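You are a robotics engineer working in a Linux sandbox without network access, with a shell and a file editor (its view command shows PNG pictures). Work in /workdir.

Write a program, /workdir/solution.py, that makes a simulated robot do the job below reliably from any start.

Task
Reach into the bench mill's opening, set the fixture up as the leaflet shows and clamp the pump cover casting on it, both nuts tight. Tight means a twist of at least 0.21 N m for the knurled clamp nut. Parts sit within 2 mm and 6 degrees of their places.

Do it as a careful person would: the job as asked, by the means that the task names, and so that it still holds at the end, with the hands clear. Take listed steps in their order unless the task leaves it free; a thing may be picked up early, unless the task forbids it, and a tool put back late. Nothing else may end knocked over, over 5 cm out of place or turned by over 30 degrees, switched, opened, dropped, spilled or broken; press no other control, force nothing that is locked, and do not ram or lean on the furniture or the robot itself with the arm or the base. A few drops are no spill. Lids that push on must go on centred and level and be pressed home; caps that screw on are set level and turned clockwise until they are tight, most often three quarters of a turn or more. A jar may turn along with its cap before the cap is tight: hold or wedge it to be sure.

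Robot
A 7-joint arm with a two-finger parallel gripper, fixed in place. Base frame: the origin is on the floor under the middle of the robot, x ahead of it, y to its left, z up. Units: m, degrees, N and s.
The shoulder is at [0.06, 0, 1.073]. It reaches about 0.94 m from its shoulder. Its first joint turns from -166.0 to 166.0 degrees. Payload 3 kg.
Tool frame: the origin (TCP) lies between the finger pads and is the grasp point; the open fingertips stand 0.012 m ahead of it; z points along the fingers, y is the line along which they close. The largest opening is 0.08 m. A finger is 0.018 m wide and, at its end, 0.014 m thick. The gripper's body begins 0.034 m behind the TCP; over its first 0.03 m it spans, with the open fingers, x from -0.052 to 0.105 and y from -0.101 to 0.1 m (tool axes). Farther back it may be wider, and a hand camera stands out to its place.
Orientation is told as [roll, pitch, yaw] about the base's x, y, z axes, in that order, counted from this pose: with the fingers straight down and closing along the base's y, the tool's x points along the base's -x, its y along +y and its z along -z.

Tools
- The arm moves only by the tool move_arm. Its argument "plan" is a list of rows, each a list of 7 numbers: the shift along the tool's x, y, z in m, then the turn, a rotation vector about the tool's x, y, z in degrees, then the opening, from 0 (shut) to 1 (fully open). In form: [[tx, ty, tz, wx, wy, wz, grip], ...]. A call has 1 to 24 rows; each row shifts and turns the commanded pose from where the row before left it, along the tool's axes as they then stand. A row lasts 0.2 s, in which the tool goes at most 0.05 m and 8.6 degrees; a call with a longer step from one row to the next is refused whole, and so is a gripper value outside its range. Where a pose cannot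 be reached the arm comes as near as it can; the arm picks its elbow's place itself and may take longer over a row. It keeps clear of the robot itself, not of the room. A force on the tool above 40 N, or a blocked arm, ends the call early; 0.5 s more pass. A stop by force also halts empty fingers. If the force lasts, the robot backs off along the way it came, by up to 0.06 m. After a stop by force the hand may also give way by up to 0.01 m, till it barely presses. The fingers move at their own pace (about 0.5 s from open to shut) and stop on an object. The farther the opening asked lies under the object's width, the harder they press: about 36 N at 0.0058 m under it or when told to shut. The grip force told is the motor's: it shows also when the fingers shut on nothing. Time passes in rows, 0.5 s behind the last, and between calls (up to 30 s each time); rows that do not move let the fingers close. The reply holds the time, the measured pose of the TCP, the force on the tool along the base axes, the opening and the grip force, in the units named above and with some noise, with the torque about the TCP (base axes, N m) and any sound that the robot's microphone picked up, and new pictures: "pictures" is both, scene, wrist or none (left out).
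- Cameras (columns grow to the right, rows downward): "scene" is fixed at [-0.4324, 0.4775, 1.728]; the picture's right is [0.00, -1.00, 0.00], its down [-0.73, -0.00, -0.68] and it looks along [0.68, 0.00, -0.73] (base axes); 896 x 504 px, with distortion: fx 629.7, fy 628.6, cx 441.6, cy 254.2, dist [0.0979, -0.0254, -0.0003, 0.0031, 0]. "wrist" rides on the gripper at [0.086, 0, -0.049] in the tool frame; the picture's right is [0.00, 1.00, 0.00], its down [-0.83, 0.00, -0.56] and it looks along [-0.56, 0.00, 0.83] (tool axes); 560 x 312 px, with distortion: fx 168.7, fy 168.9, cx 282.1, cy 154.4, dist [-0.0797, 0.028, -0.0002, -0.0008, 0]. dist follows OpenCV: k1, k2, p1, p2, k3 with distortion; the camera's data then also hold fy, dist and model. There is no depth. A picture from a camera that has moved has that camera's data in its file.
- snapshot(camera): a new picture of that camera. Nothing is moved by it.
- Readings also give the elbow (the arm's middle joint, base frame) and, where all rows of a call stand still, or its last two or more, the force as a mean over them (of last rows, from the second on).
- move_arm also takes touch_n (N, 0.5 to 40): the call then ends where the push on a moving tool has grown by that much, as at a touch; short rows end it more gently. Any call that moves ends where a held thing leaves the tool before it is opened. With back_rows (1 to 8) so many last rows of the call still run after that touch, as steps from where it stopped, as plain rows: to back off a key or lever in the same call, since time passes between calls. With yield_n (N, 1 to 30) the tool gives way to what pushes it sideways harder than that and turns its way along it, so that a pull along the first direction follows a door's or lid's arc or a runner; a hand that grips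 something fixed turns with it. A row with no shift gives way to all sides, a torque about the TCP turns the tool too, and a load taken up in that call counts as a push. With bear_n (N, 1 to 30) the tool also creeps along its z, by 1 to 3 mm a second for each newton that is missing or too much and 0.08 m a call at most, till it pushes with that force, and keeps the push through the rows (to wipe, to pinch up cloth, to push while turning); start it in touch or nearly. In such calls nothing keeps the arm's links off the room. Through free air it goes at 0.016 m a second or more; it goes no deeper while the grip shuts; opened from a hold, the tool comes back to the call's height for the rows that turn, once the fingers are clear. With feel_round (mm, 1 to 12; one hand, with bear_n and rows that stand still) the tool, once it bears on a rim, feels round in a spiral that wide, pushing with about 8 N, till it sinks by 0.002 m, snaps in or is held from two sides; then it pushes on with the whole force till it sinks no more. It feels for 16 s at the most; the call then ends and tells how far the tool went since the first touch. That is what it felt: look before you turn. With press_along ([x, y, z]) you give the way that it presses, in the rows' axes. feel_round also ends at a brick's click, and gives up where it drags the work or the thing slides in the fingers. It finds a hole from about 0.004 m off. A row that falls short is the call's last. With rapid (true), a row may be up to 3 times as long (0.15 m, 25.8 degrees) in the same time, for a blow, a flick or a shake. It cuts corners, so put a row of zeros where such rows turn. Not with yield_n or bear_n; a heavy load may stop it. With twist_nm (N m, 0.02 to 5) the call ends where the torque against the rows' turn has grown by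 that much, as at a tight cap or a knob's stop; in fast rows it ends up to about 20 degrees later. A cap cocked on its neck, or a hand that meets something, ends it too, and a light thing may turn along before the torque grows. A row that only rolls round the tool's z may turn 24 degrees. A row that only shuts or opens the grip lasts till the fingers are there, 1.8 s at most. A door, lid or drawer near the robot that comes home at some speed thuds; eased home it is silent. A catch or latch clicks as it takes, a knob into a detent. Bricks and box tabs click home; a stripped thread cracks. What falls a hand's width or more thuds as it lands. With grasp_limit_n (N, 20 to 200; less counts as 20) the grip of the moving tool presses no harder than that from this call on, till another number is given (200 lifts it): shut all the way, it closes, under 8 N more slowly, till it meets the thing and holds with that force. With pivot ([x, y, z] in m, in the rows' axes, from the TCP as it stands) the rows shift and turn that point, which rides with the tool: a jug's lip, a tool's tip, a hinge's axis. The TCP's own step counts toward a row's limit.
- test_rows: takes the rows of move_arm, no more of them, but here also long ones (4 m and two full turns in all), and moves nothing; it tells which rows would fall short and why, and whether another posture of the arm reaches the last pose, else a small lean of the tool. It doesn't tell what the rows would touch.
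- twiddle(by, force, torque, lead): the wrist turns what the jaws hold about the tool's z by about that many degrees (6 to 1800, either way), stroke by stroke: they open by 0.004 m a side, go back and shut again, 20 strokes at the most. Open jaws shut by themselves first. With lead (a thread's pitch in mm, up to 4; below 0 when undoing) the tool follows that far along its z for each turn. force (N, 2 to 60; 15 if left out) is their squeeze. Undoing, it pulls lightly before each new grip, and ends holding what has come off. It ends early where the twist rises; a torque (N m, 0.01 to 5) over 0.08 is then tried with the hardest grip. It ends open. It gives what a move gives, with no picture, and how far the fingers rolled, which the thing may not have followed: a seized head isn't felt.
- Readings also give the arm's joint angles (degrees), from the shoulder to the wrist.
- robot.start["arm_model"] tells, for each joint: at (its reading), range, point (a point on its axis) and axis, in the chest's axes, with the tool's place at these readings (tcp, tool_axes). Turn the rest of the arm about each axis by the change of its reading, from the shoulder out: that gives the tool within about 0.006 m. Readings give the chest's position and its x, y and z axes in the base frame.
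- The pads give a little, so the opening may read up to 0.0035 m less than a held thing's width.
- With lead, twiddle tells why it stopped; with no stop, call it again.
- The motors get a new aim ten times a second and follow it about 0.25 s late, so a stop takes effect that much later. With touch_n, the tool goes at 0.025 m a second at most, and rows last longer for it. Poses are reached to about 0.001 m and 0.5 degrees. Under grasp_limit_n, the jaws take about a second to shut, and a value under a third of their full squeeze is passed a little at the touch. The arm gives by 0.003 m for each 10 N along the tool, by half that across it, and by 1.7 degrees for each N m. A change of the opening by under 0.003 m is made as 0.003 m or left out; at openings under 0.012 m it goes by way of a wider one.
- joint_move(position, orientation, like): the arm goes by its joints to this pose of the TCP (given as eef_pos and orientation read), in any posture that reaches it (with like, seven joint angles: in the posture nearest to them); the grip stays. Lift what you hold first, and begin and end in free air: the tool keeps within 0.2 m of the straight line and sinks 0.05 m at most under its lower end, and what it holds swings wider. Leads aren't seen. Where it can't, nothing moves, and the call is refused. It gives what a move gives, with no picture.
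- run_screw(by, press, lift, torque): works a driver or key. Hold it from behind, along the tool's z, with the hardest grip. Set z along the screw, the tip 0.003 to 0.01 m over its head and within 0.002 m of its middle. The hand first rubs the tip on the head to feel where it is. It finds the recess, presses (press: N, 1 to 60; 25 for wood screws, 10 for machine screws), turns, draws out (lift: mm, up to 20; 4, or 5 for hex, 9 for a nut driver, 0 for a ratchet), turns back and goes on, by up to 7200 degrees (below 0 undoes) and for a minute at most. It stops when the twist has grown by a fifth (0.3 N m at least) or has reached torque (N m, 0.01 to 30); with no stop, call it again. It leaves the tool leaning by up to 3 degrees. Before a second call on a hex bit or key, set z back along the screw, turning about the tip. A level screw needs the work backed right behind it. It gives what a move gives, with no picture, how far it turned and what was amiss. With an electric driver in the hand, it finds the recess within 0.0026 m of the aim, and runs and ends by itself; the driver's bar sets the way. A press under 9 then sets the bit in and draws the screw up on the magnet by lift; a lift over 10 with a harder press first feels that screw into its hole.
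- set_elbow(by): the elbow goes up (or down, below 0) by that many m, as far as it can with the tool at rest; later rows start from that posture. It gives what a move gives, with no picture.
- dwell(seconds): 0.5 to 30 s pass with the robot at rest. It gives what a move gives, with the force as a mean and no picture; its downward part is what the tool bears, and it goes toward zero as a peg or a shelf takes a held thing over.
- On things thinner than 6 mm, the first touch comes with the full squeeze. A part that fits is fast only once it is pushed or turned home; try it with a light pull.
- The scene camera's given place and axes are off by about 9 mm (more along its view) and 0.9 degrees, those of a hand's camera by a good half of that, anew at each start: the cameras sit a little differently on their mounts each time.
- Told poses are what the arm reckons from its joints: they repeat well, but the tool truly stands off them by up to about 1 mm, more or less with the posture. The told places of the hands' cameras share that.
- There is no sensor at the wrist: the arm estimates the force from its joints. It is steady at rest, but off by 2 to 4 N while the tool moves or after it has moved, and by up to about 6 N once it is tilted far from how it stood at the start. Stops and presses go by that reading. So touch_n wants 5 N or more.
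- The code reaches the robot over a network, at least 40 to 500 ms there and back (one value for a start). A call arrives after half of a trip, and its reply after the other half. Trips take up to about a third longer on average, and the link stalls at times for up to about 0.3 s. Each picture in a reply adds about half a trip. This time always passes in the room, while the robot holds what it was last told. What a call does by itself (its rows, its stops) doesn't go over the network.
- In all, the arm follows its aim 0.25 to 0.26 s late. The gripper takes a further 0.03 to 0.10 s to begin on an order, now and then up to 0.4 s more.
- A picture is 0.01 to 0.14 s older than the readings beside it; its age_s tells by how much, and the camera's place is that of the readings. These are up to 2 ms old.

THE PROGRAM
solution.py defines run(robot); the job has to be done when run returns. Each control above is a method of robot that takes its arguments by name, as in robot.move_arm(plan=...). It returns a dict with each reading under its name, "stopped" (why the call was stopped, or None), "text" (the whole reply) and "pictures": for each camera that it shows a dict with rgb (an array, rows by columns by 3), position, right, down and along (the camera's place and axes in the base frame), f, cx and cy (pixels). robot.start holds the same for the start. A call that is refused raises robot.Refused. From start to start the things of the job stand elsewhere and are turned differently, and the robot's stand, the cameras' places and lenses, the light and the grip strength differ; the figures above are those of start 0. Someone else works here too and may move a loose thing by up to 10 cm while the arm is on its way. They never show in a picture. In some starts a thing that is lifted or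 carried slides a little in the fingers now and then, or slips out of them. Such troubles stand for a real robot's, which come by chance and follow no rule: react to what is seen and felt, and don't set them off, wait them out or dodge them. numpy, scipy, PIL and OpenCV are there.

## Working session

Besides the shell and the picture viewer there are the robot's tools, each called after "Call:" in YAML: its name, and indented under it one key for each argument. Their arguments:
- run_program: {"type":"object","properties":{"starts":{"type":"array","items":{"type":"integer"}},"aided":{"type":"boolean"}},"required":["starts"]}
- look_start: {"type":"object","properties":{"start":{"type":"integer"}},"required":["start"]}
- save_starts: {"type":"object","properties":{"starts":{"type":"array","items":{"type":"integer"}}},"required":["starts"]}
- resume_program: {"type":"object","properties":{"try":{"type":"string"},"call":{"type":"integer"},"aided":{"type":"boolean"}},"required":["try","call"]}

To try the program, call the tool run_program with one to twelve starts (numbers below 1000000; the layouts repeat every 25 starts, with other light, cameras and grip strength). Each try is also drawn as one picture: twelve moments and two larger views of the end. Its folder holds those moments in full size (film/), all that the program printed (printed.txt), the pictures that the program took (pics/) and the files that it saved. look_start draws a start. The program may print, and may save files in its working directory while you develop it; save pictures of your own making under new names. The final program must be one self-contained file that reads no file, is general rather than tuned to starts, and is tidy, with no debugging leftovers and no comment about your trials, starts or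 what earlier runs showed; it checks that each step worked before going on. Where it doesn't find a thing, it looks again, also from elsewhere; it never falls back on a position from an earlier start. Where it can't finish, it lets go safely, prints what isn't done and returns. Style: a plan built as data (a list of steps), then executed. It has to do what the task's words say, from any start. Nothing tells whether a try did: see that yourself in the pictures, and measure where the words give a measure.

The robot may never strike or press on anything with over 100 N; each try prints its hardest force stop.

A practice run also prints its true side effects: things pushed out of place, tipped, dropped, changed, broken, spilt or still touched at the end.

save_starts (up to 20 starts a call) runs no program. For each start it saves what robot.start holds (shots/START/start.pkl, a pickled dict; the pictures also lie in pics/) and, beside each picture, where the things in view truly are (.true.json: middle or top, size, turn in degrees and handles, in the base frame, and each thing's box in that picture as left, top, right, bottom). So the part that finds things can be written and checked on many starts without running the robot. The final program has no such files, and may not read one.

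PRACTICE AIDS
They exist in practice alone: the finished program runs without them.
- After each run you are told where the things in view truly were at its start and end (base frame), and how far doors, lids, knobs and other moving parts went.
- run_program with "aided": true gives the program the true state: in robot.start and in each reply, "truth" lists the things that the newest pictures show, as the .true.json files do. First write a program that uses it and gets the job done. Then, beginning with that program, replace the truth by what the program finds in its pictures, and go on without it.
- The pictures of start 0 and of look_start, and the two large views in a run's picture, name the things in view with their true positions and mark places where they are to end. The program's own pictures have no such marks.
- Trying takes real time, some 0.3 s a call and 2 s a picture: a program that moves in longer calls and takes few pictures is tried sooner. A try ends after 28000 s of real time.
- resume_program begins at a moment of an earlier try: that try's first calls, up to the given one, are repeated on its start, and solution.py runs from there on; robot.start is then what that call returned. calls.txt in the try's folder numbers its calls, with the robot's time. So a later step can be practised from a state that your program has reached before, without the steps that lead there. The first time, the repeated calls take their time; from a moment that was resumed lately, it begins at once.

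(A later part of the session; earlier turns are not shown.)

Call:
run_program:
  starts: [134,125,126,127,128,129,130,131,132,133,135,136]
  aided: true

```text
start 134: the program ran to its end; ended at 1480 s after 600 calls; force stops 1, the hardest at 40 N; side effects: none; picture: runs/027_start134/film.png
truly, at the start (base frame, m): brass rest pad middle [0.054, 0.721, 0.742], turned 147.0 degrees; brass rest pad middle [0.361, 0.72, 0.742], turned -26.0 degrees; brass rest pad middle [0.245, 0.399, 0.742], turned 107.0 degrees; locating pin middle [0.171, 0.506, 0.75], turned -164.0 degrees; heel post middle [0.108, 0.512, 0.75], turned -141.0 degrees; strap clamp middle [0.465, 0.178, 0.736], turned 64.0 degrees; thick washer middle [0.087, 0.638, 0.755], turned 45.0 degrees; locating pin middle [0.276, 0.359, 0.75], turned -141.0 degrees; heel post middle [0.284, 0.431, 0.75], turned -69.0 degrees; strap clamp middle [0.687, 0.169, 0.748], turned -36.0 degrees; thick washer middle [0.13, 0.596, 0.755], turned 45.0 degrees; pump cover casting middle [0.714, 0.278, 0.745], turned -45.0 degrees; knurled clamp nut middle [0.544, 0.104, 0.743], turned 135.0 degrees; knurled clamp nut middle [0.754, 0.368, 0.739], turned 10.0 degrees
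truly, at the end (base frame, m): locating pin middle [0.399, 0.506, 0.845], turned 84.0 degrees; heel post middle [0.368, 0.588, 0.845], turned -48.0 degrees; strap clamp middle [0.512, 0.445, 0.863], turned -46.0 degrees; strap clamp middle [0.388, 0.569, 0.863], turned 135.0 degrees; pump cover casting middle [0.443, 0.5, 0.864], turned -45.0 degrees; knurled clamp nut middle [0.389, 0.567, 0.883], turned -111.0 degrees; parts board middle [0.585, 0.184, 0.737], turned -41.0 degrees; parts board middle [0.168, 0.677, 0.743], turned -45.0 degrees
135 front rest pad: the brass rest pad is no longer where it was
587 right nut tight: the nut did not come tight: the force on the tool passed its limit at 40 N (the readings are from after the stop); the commanded pose
597 The fixture is set up and the casting is clamped.

start 125: the program ran to its end; ended at 1289 s after 538 calls; force stops 0; side effects: none; picture: runs/027_start125/film.png
truly, at the start (base frame, m): brass rest pad middle [0.107, 0.66, 0.742], turned -10.0 degrees; brass rest pad middle [0.05, 0.618, 0.742], turned 167.0 degrees; brass rest pad middle [0.224, 0.355, 0.742], turned -21.0 degrees; locating pin middle [0.158, 0.402, 0.75], turned 79.0 degrees; heel post middle [0.159, 0.695, 0.75], turned -97.0 degrees; strap clamp middle [0.552, 0.058, 0.751], turned 130.0 degrees; thick washer middle [0.122, 0.532, 0.755], turned 45.0 degrees; locating pin middle [0.27, 0.352, 0.75], turned 142.0 degrees; heel post middle [0.247, 0.317, 0.75], turned -55.0 degrees; strap clamp middle [0.605, 0.143, 0.751], turned 159.0 degrees; thick washer middle [0.165, 0.49, 0.755], turned 45.0 degrees; pump cover casting middle [0.753, 0.194, 0.745], turned -135.0 degrees; knurled clamp nut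 middle [0.609, -0.053, 0.739], turned 100.0 degrees; knurled clamp nut middle [0.474, 0.121, 0.739], turned 160.0 degrees; parts board middle [0.62, 0.075, 0.737], turned -47.0 degrees
truly, at the end (base frame, m): locating pin middle [0.485, 0.349, 0.845], turned 149.0 degrees; heel post middle [0.567, 0.318, 0.845], turned -11.0 degrees; strap clamp middle [0.423, 0.463, 0.863], turned 135.0 degrees; thick washer middle [0.545, 0.34, 0.871], turned 131.0 degrees; locating pin middle [0.434, 0.4, 0.845], turned 172.0 degrees; heel post middle [0.403, 0.482, 0.845], turned 119.0 degrees; strap clamp middle [0.547, 0.338, 0.863], turned -45.0 degrees; thick washer middle [0.424, 0.461, 0.871], turned 69.0 degrees; pump cover casting middle [0.478, 0.393, 0.864], turned -45.0 degrees; knurled clamp nut middle [0.546, 0.339, 0.883], turned 52.0 degrees; knurled clamp nut middle [0.424, 0.461, 0.883], turned 47.0 degrees; parts board middle [0.62, 0.075, 0.737], turned -47.0 degrees; parts board middle [0.204, 0.571, 0.743], turned -45.0 degrees
535 The fixture is set up and the casting is clamped.

start 126: the program ran to its end; ended at 1212 s after 518 calls; force stops 0; side effects: none; picture: runs/027_start126/film.png
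truly, at the start (base frame, m): brass rest pad middle [0.236, 0.263, 0.742], turned 149.0 degrees; brass rest pad middle [0.28, 0.274, 0.742], turned -58.0 degrees; brass rest pad middle [0.136, 0.589, 0.742], turned 113.0 degrees; locating pin middle [0.096, 0.609, 0.75], turned -54.0 degrees; heel post middle [0.193, 0.638, 0.75], turned -51.0 degrees; strap clamp middle [0.474, 0.059, 0.736], turned 144.0 degrees; thick washer middle [0.109, 0.441, 0.755], turned 45.0 degrees; locating pin middle [0.29, 0.235, 0.75], turned 122.0 degrees; heel post middle [0.411, 0.124, 0.75], turned 76.0 degrees; strap clamp middle [0.581, -0.073, 0.742], turned 131.0 degrees; thick washer middle [0.152, 0.399, 0.755], turned 45.0 degrees; pump cover casting middle [0.741, 0.14, 0.745], turned 177.0 degrees; knurled clamp nut middle [0.675, -0.064, 0.742], turned -153.0 degrees; knurled clamp nut middle [0.627, 0.055, 0.754], turned 11.0 degrees; parts board middle [0.191, 0.48, 0.743], turned -45.0 degrees
truly, at the end (base frame, m): locating pin middle [0.434, 0.33, 0.846], turned -7.0 degrees; heel post middle [0.403, 0.412, 0.845], turned 30.0 degrees; strap clamp middle [0.423, 0.391, 0.863], turned 135.0 degrees; thick washer middle [0.546, 0.268, 0.871], turned 131.0 degrees; locating pin middle [0.485, 0.279, 0.846], turned -164.0 degrees; heel post middle [0.567, 0.247, 0.845], turned 149.0 degrees; strap clamp middle [0.547, 0.269, 0.863], turned -45.0 degrees; thick washer middle [0.424, 0.391, 0.871], turned 68.0 degrees; pump cover casting middle [0.478, 0.323, 0.864], turned -45.0 degrees; knurled clamp nut middle [0.546, 0.269, 0.883], turned 161.0 degrees; knurled clamp nut middle [0.424, 0.39, 0.883], turned -143.0 degrees; parts board middle [0.19, 0.481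, 0.743], turned -45.0 degrees; parts board middle [0.625, 0.009, 0.737], turned -47.0 degrees
515 The fixture is set up and the casting is clamped.

start 127: the program ran to its end; ended at 2356 s after 721 calls; force stops 0; side effects: none; picture: runs/027_start127/film.png
truly, at the start (base frame, m): brass rest pad middle [0.094, 0.808, 0.742], turned 58.0 degrees; brass rest pad middle [0.173, 0.394, 0.742], turned 171.0 degrees; locating pin middle [0.031, 0.454, 0.75], turned -62.0 degrees; heel post middle [-0.042, 0.632, 0.739], turned 44.0 degrees; strap clamp middle [0.474, 0.007, 0.742], turned -166.0 degrees; thick washer middle [0.016, 0.568, 0.755], turned 45.0 degrees; locating pin middle [0.091, 0.417, 0.75], turned 61.0 degrees; heel post middle [0.041, 0.802, 0.75], turned -174.0 degrees; strap clamp middle [0.249, 0.243, 0.736], turned 121.0 degrees; thick washer middle [0.059, 0.525, 0.755], turned 45.0 degrees; pump cover casting middle [0.648, 0.282, 0.745], turned 32.0 degrees; knurled clamp nut middle [0.553, 0.137, 0.754], turned 73.0 degrees; knurled clamp nut middle [0.49, 0.189, 0.754], turned -35.0 degrees; parts board middle [0.098, 0.607, 0.743], turned -45.0 degrees
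truly, at the end (base frame, m): locating pin middle [0.38, 0.385, 0.846], turned 17.0 degrees; heel post middle [0.461, 0.351, 0.846], turned 130.0 degrees; strap clamp middle [0.44, 0.374, 0.868], turned -47.0 degrees; thick washer middle [0.318, 0.496, 0.871], turned 138.0 degrees; strap clamp middle [0.318, 0.497, 0.863], turned 137.0 degrees; pump cover casting middle [0.373, 0.429, 0.864], turned -44.0 degrees; knurled clamp nut middle [0.44, 0.375, 0.888], turned -15.0 degrees; knurled clamp nut middle [0.318, 0.496, 0.883], turned -6.0 degrees; parts board middle [0.486, 0.123, 0.737], turned -54.0 degrees; parts board middle [0.098, 0.607, 0.743], turned -45.0 degrees
274 casting: the pump cover casting is no longer where it was
438 right strap clamp: the strap clamp has shifted in the fingers
610 right nut tight: the nut is not down on its washer
622 right nut tight: the nut is not down on its washer
634 right nut tight: the nut is not down on its washer
648 right nut tight: the nut is not down on its washer
694 right nut tight: the nut is not down on its washer
706 right nut tight: the nut is not down on its washer
718 right nut tight: the nut is not down on its washer
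718 Stopped: the nut is not down on its washer. Not done: right nut tight.

start 128: the program ran to its end; ended at 1562 s after 615 calls; force stops 0; side effects: none; picture: runs/027_start128/film.png
truly, at the start (base frame, m): brass rest pad middle [0.247, 0.234, 0.742], turned 53.0 degrees; brass rest pad middle [0.294, 0.236, 0.742], turned -119.0 degrees; brass rest pad middle [0.256, 0.32, 0.747], turned 92.0 degrees; locating pin middle [0.393, 0.521, 0.737], turned -49.0 degrees; heel post middle [0.19, 0.529, 0.75], turned 159.0 degrees; strap clamp middle [0.539, -0.075, 0.736], turned -61.0 degrees; thick washer middle [0.176, 0.397, 0.755], turned 41.0 degrees; locating pin middle [0.139, 0.481, 0.75], turned -28.0 degrees; heel post middle [0.377, 0.196, 0.75], turned -157.0 degrees; strap clamp middle [0.683, 0.014, 0.751], turned 133.0 degrees; thick washer middle [0.215, 0.352, 0.755], turned 41.0 degrees; pump cover casting middle [0.832, 0.097, 0.745], turned -20.0 degrees; knurled clamp nut middle [0.477, 0.02, 0.739], turned -164.0 degrees; knurled clamp nut middle [0.662, -0.197, 0.739], turned -22.0 degrees; parts board middle [0.668, -0.071, 0.737], turned -44.0 degrees
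truly, at the end (base frame, m): locating pin middle [0.556, 0.208, 0.846], turned -18.0 degrees; heel post middle [0.474, 0.341, 0.845], turned -88.0 degrees; strap clamp middle [0.617, 0.197, 0.863], turned -45.0 degrees; thick washer middle [0.495, 0.32, 0.871], turned 127.0 degrees; locating pin middle [0.505, 0.259, 0.846], turned -5.0 degrees; heel post middle [0.638, 0.177, 0.845], turned -119.0 degrees; strap clamp middle [0.494, 0.32, 0.863], turned 135.0 degrees; thick washer middle [0.617, 0.197, 0.871], turned -36.0 degrees; pump cover casting middle [0.549, 0.253, 0.864], turned -45.0 degrees; knurled clamp nut middle [0.495, 0.319, 0.883], turned 149.0 degrees; knurled clamp nut middle [0.617, 0.198, 0.883], turned -74.0 degrees; parts board middle [0.668, -0.071, 0.737], turned -44.0 degrees; parts board middle [0.259, 0.431, 0.743], turned -49.0 degrees
612 The fixture is set up and the casting is clamped.

start 129: the program ran to its end; ended at 1532 s after 611 calls; force stops 0; side effects: none; picture: runs/027_start129/film.png
truly, at the start (base frame, m): brass rest pad middle [0.529, -0.138, 0.742], turned -38.0 degrees; brass rest pad middle [0.298, 0.015, 0.742], turned 84.0 degrees; brass rest pad middle [0.307, -0.087, 0.742], turned -170.0 degrees; locating pin middle [0.474, 0.092, 0.75], turned -26.0 degrees; heel post middle [0.326, -0.377, 0.75], turned 10.0 degrees; strap clamp middle [0.408, -0.7, 0.751], turned -155.0 degrees; thick washer middle [0.363, -0.01, 0.755], turned 0.0 degrees; locating pin middle [0.526, 0.057, 0.75], turned 174.0 degrees; heel post middle [0.407, 0.094, 0.75], turned -19.0 degrees; strap clamp middle [0.44, -0.609, 0.751], turned -17.0 degrees; thick washer middle [0.363, -0.07, 0.755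], turned 0.0 degrees; pump cover casting middle [0.603, -0.654, 0.745], turned -63.0 degrees; knurled clamp nut middle [0.29, -0.738, 0.739], turned -1.0 degrees; knurled clamp nut middle [0.284, -0.423, 0.739], turned -2.0 degrees
truly, at the end (base frame, m): brass rest pad middle [0.481, -0.36, 0.837], turned -87.0 degrees; brass rest pad middle [0.526, -0.309, 0.837], turned 148.0 degrees; locating pin middle [0.49, -0.325, 0.846], turned 6.0 degrees; heel post middle [0.526, -0.476, 0.845], turned 100.0 degrees; strap clamp middle [0.526, -0.273, 0.863], turned 90.0 degrees; thick washer middle [0.526, -0.447, 0.871], turned -83.0 degrees; locating pin middle [0.49, -0.397, 0.846], turned 164.0 degrees; heel post middle [0.526, -0.244, 0.845], turned -139.0 degrees; strap clamp middle [0.525, -0.447, 0.863], turned -90.0 degrees; thick washer middle [0.526, -0.275, 0.871], turned -69.0 degrees; pump cover casting middle [0.517, -0.361, 0.864], turned -90.0 degrees; knurled clamp nut middle [0.526, -0.446, 0.883], turned -111.0 degrees; knurled clamp nut middle [0.526, -0.274, 0.883], turned -50.0 degrees; parts board middle [0.384, -0.666, 0.737], turned -94.0 degrees; parts board middle [0.448, -0.04, 0.743], turned -90.0 degrees
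102 right rest pad: no free way for the arm
360 right strap clamp: the strap clamp is no longer where it was
495 left nut on its stud: the fingers did not close on the knurled clamp nut as they should
501 left nut on its stud: the knurled clamp nut is no longer where it was
608 The fixture is set up and the casting is clamped.

start 130: the program ran to its end; ended at 1195 s after 462 calls; force stops 0; side effects: none; picture: runs/027_start130/film.png
truly, at the start (base frame, m): brass rest pad middle [0.463, 0.187, 0.742], turned 84.0 degrees; brass rest pad middle [0.513, 0.441, 0.746], turned -134.0 degrees; brass rest pad middle [0.45, 0.388, 0.742], turned -28.0 degrees; locating pin middle [0.556, 0.512, 0.75], turned -180.0 degrees; heel post middle [0.471, 0.065, 0.75], turned 117.0 degrees; strap clamp middle [0.464, -0.271, 0.751], turned 21.0 degrees; thick washer middle [0.513, 0.39, 0.755], turned 0.0 degrees; locating pin middle [0.645, 0.261, 0.75], turned 127.0 degrees; heel post middle [0.668, 0.504, 0.75], turned -167.0 degrees; strap clamp middle [0.475, 0.001, 0.736], turned -11.0 degrees; thick washer middle [0.513, 0.33, 0.755], turned 0.0 degrees; pump cover casting middle [0.731, -0.282, 0.745], turned 141.0 degrees; knurled clamp nut middle [0.611, -0.197, 0.739], turned -165.0 degrees; knurled clamp nut middle [0.473, -0.123, 0.739], turned 31.0 degrees; parts board middle [0.53, -0.289, 0.737], turned -91.0 degrees
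truly, at the end (base frame, m): locating pin middle [0.64, 0.076, 0.845], turned -144.0 degrees; heel post middle [0.676, 0.156, 0.845], turned -158.0 degrees; strap clamp middle [0.677, 0.127, 0.863], turned 90.0 degrees; thick washer middle [0.677, 0.126, 0.871], turned 91.0 degrees; locating pin middle [0.64, 0.004, 0.845], turned 103.0 degrees; heel post middle [0.676, -0.076, 0.845], turned 76.0 degrees; strap clamp middle [0.677, -0.047, 0.863], turned -90.0 degrees; thick washer middle [0.676, -0.046, 0.871], turned 23.0 degrees; pump cover casting middle [0.666, 0.04, 0.864], turned -90.0 degrees; knurled clamp nut middle [0.676, -0.046, 0.883], turned -111.0 degrees; knurled clamp nut middle [0.676, 0.126, 0.883], turned -56.0 degrees; parts board middle [0.53, -0.289, 0.737], turned -91.0 degrees; parts board middle [0.598, 0.36, 0.743], turned -90.0 degrees
459 The fixture is set up and the casting is clamped.

start 131: the program ran to its end; ended at 1113 s after 463 calls; force stops 0; side effects: none; picture: runs/027_start131/film.png
truly, at the start (base frame, m): brass rest pad middle [0.247, 0.369, 0.742], turned 55.0 degrees; brass rest pad middle [0.214, 0.602, 0.747], turned -50.0 degrees; brass rest pad middle [0.261, 0.294, 0.742], turned -160.0 degrees; locating pin middle [0.085, 0.593, 0.75], turned 155.0 degrees; heel post middle [0.095, 0.658, 0.75], turned -107.0 degrees; strap clamp middle [0.748, 0.047, 0.751], turned 172.0 degrees; thick washer middle [0.176, 0.49, 0.755], turned 46.0 degrees; locating pin middle [0.234, 0.719, 0.75], turned -98.0 degrees; heel post middle [0.144, 0.689, 0.75], turned 155.0 degrees; strap clamp middle [0.644, 0.113, 0.751], turned -71.0 degrees; thick washer middle [0.22, 0.448, 0.755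], turned 46.0 degrees; pump cover casting middle [0.799, 0.202, 0.745], turned 22.0 degrees; knurled clamp nut middle [0.49, 0.104, 0.739], turned -56.0 degrees; knurled clamp nut middle [0.637, -0.084, 0.739], turned -64.0 degrees; parts board middle [0.666, 0.044, 0.737], turned -48.0 degrees
truly, at the end (base frame, m): locating pin middle [0.469, 0.365, 0.846], turned -179.0 degrees; heel post middle [0.438, 0.447, 0.845], turned -23.0 degrees; strap clamp middle [0.582, 0.302, 0.863], turned -45.0 degrees; thick washer middle [0.581, 0.305, 0.871], turned 135.0 degrees; locating pin middle [0.521, 0.315, 0.846], turned -24.0 degrees; strap clamp middle [0.459, 0.427, 0.863], turned 135.0 degrees; thick washer middle [0.46, 0.426, 0.871], turned 55.0 degrees; pump cover casting middle [0.513, 0.359, 0.864], turned -43.0 degrees; knurled clamp nut middle [0.46, 0.426, 0.883], turned -144.0 degrees; knurled clamp nut middle [0.581, 0.304, 0.883], turned -158.0 degrees; parts board middle [0.257, 0.531, 0.743], turned -44.0 degrees; parts board middle [0.666, 0.044, 0.737], turned -48.0 degrees
460 The fixture is set up and the casting is clamped.

start 132: the program ran to its end; ended at 1406 s after 606 calls; force stops 0; side effects: none; picture: runs/027_start132/film.png
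truly, at the start (base frame, m): brass rest pad middle [0.738, 0.422, 0.742], turned -116.0 degrees; brass rest pad middle [0.538, 0.439, 0.742], turned -165.0 degrees; brass rest pad middle [0.711, 0.209, 0.738], turned 3.0 degrees; locating pin middle [0.511, 0.106, 0.75], turned 70.0 degrees; heel post middle [0.495, 0.149, 0.75], turned 145.0 degrees; strap clamp middle [0.649, -0.274, 0.751], turned 140.0 degrees; thick washer middle [0.563, 0.34, 0.755], turned 0.0 degrees; locating pin middle [0.661, 0.226, 0.75], turned 44.0 degrees; heel post middle [0.504, 0.246, 0.75], turned -174.0 degrees; strap clamp middle [0.535, 0.026, 0.736], turned 59.0 degrees; thick washer middle [0.563, 0.28, 0.755], turned 0.0 degrees; pump cover casting middle [0.767, -0.34, 0.745], turned -91.0 degrees; knurled clamp nut middle [0.553, -0.227, 0.739], turned 2.0 degrees; knurled clamp nut middle [0.852, -0.332, 0.739], turned -171.0 degrees
truly, at the end (base frame, m): brass rest pad middle [0.681, -0.01, 0.837], turned 71.0 degrees; locating pin middle [0.69, 0.026, 0.845], turned -68.0 degrees; heel post middle [0.726, 0.106, 0.845], turned -141.0 degrees; strap clamp middle [0.726, 0.077, 0.863], turned 90.0 degrees; locating pin middle [0.69, -0.046, 0.846], turned -31.0 degrees; heel post middle [0.726, -0.126, 0.845], turned -83.0 degrees; strap clamp middle [0.725, -0.098, 0.863], turned -90.0 degrees; thick washer middle [0.726, 0.076, 0.871], turned 22.0 degrees; pump cover casting middle [0.717, -0.01, 0.864], turned -90.0 degrees; knurled clamp nut middle [0.726, 0.076, 0.883], turned 148.0 degrees; parts board middle [0.593, -0.325, 0.737], turned -90.0 degrees; parts board middle [0.648, 0.31, 0.743], turned -90.0 degrees
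603 The fixture is set up and the casting is clamped.

start 133: the program ran to its end; ended at 1246 s after 498 calls; force stops 0; side effects: none; picture: runs/027_start133/film.png
truly, at the start (base frame, m): brass rest pad middle [0.069, 0.83, 0.742], turned 75.0 degrees; brass rest pad middle [-0.002, 0.563, 0.742], turned -98.0 degrees; brass rest pad middle [0.055, 0.711, 0.742], turned 47.0 degrees; locating pin middle [0.209, 0.383, 0.75], turned -121.0 degrees; heel post middle [0.172, 0.397, 0.75], turned -118.0 degrees; thick washer middle [0.052, 0.603, 0.755], turned 45.0 degrees; locating pin middle [0.148, 0.79, 0.75], turned 55.0 degrees; heel post middle [0.054, 0.762, 0.75], turned -125.0 degrees; strap clamp middle [0.669, 0.126, 0.744], turned -57.0 degrees; thick washer middle [0.094, 0.561, 0.755], turned 45.0 degrees; pump cover casting middle [0.715, 0.281, 0.745], turned 141.0 degrees; knurled clamp nut middle [0.623, 0.087, 0.739], turned 112.0 degrees; knurled clamp nut middle [0.446, 0.098, 0.739], turned 81.0 degrees
truly, at the end (base frame, m): locating pin middle [0.363, 0.471, 0.845], turned 166.0 degrees; heel post middle [0.332, 0.553, 0.845], turned -46.0 degrees; strap clamp middle [0.475, 0.409, 0.863], turned -45.0 degrees; thick washer middle [0.354, 0.532, 0.871], turned 132.0 degrees; locating pin middle [0.414, 0.42, 0.845], turned 46.0 degrees; heel post middle [0.496, 0.389, 0.845], turned -35.0 degrees; strap clamp middle [0.354, 0.533, 0.863], turned 135.0 degrees; thick washer middle [0.474, 0.41, 0.871], turned 70.0 degrees; pump cover casting middle [0.407, 0.464, 0.864], turned -45.0 degrees; knurled clamp nut middle [0.354, 0.532, 0.883], turned 104.0 degrees; knurled clamp nut middle [0.475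, 0.41, 0.883], turned -23.0 degrees; parts board middle [0.558, 0.16, 0.737], turned -33.0 degrees; parts board middle [0.133, 0.642, 0.743], turned -45.0 degrees
495 The fixture is set up and the casting is clamped.

start 135: the program ran to its end; ended at 1152 s after 461 calls; force stops 0; side effects: none; picture: runs/027_start135/film.png
truly, at the start (base frame, m): brass rest pad middle [0.309, 0.81, 0.742], turned 110.0 degrees; brass rest pad middle [0.138, 0.587, 0.742], turned 6.0 degrees; brass rest pad middle [0.269, 0.437, 0.742], turned -82.0 degrees; locating pin middle [0.162, 0.722, 0.75], turned -159.0 degrees; heel post middle [0.476, 0.646, 0.75], turned -29.0 degrees; strap clamp middle [0.531, 0.205, 0.736], turned 25.0 degrees; thick washer middle [0.229, 0.568, 0.755], turned 45.0 degrees; locating pin middle [0.398, 0.574, 0.75], turned 169.0 degrees; heel post middle [0.358, 0.38, 0.75], turned 13.0 degrees; strap clamp middle [0.835, 0.081, 0.736], turned -34.0 degrees; thick washer middle [0.271, 0.525, 0.755], turned 45.0 degrees; pump cover casting middle [0.84, 0.261, 0.745], turned 11.0 degrees; knurled clamp nut middle [0.475, 0.252, 0.739], turned -173.0 degrees; knurled clamp nut middle [0.633, 0.155, 0.754], turned -146.0 degrees
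truly, at the end (base frame, m): locating pin middle [0.54, 0.436, 0.845], turned -126.0 degrees; heel post middle [0.673, 0.353, 0.845], turned 117.0 degrees; strap clamp middle [0.53, 0.497, 0.863], turned 135.0 degrees; thick washer middle [0.652, 0.375, 0.871], turned 133.0 degrees; locating pin middle [0.591, 0.385, 0.845], turned 79.0 degrees; heel post middle [0.509, 0.517, 0.845], turned 99.0 degrees; strap clamp middle [0.653, 0.374, 0.863], turned -45.0 degrees; thick washer middle [0.53, 0.497, 0.871], turned 69.0 degrees; pump cover casting middle [0.584, 0.429, 0.864], turned -45.0 degrees; knurled clamp nut middle [0.53, 0.496, 0.883], turned -64.0 degrees; knurled clamp nut middle [0.652, 0.375, 0.883], turned -67.0 degrees; parts board middle [0.699, 0.121, 0.737], turned -50.0 degrees; parts board middle [0.31, 0.607, 0.743], turned -45.0 degrees
458 The fixture is set up and the casting is clamped.

start 136: the program ran to its end; ended at 1275 s after 488 calls; force stops 0; side effects: none; picture: runs/027_start136/film.png
truly, at the start (base frame, m): brass rest pad middle [0.094, 0.589, 0.742], turned 172.0 degrees; brass rest pad middle [0.328, 0.389, 0.742], turned 80.0 degrees; brass rest pad middle [0.098, 0.643, 0.742], turned -172.0 degrees; locating pin middle [0.238, 0.721, 0.75], turned 24.0 degrees; heel post middle [0.28, 0.367, 0.75], turned -91.0 degrees; strap clamp middle [0.703, -0.025, 0.751], turned 42.0 degrees; thick washer middle [0.189, 0.539, 0.755], turned 45.0 degrees; locating pin middle [0.22, 0.764, 0.75], turned -164.0 degrees; heel post middle [0.163, 0.499, 0.755], turned -35.0 degrees; strap clamp middle [0.665, 0.101, 0.751], turned -128.0 degrees; thick washer middle [0.231, 0.496, 0.755], turned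 45.0 degrees; pump cover casting middle [0.79, 0.192, 0.745], turned -156.0 degrees; knurled clamp nut middle [0.499, 0.167, 0.739], turned -15.0 degrees; knurled clamp nut middle [0.559, 0.067, 0.739], turned -52.0 degrees; parts board middle [0.686, 0.051, 0.737], turned -45.0 degrees
truly, at the end (base frame, m): locating pin middle [0.556, 0.349, 0.845], turned 91.0 degrees; heel post middle [0.474, 0.482, 0.845], turned -6.0 degrees; strap clamp middle [0.495, 0.462, 0.863], turned 135.0 degrees; thick washer middle [0.495, 0.461, 0.871], turned 138.0 degrees; locating pin middle [0.505, 0.4, 0.845], turned -144.0 degrees; heel post middle [0.638, 0.318, 0.845], turned 37.0 degrees; strap clamp middle [0.618, 0.338, 0.863], turned -45.0 degrees; thick washer middle [0.616, 0.339, 0.871], turned 65.0 degrees; pump cover casting middle [0.55, 0.393, 0.864], turned -45.0 degrees; knurled clamp nut middle [0.495, 0.461, 0.883], turned -111.0 degrees; knurled clamp nut middle [0.617, 0.339, 0.883], turned 144.0 degrees; parts board middle [0.686, 0.051, 0.737], turned -45.0 degrees; parts board middle [0.27, 0.578, 0.743], turned -45.0 degrees
485 The fixture is set up and the casting is clamped.
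```

```bash
cd /workdir; ls dev dev/src; wc dev/src/*
```

```text
dev:
__pycache__
ba0.py
base.py
build.py
cal.py
coarse.py
ds.py
ed.py
geo0.py
geo1.py
he4.pkl
he7.pkl
lay.py
lg
lib.py
off.py
pics.py
pindata.pkl
res
sheet.py
src
stations.pkl
t_cal.py
t_cam.py
t_det.py
t_end.py
t_f.py
t_f2.py
t_f3.py
t_fit.py
t_g.py
t_g2.py
t_g3.py
t_g4.py
t_g5.py
t_geo.py
t_hold.py
t_hold2.py
t_ik.py
t_leaf.py
t_leaf2.py
t_leaf3.py
t_lost.py
t_m.py
t_m2.py
t_m3.py
t_near.py
t_pin.py
t_pin2.py
t_pin3.py
t_pindata.py
t_prof.py
t_rake.py
t_rake2.py
t_rect.py
t_rough.py
t_rough2.py
t_shape.py
t_shove.py
t_slip.py
t_stat.py
t_touch.py
t_track.py
t_tray.py
t_w.py
t_w2.py
t_w3.py
t_why.py
x_collect.py
x_e1.py
x_e2.py
x_e3.py
x_log.py
x_res.py
x_run.py
x_shape.py

dev/src:
a_head.py
b_model.py
c_geom.py
d_arm.py
e_world.py
f_camera.py
g_shapes.py
g_vision.py
h_hand.py
i_stock.py
j_grasp.py
j_shove.py
k_work.py
l_job.py
    19    113    699 dev/src/a_head.py
    32    213   1638 dev/src/b_model.py
   110    384   3035 dev/src/c_geom.py
    89    589   4816 dev/src/d_arm.py
   179   1037   8759 dev/src/e_world.py
   207   1245   9996 dev/src/f_camera.py
   129    776   6284 dev/src/g_shapes.py
   311   2097  16703 dev/src/g_vision.py
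   268   1319  12214 dev/src/h_hand.py
   102    518   4689 dev/src/i_stock.py
   244   1605  11954 dev/src/j_grasp.py
   125    839   6518 dev/src/j_shove.py
   175    872   7794 dev/src/k_work.py
   194    922   7949 dev/src/l_job.py
  2184  12529 103048 total
```

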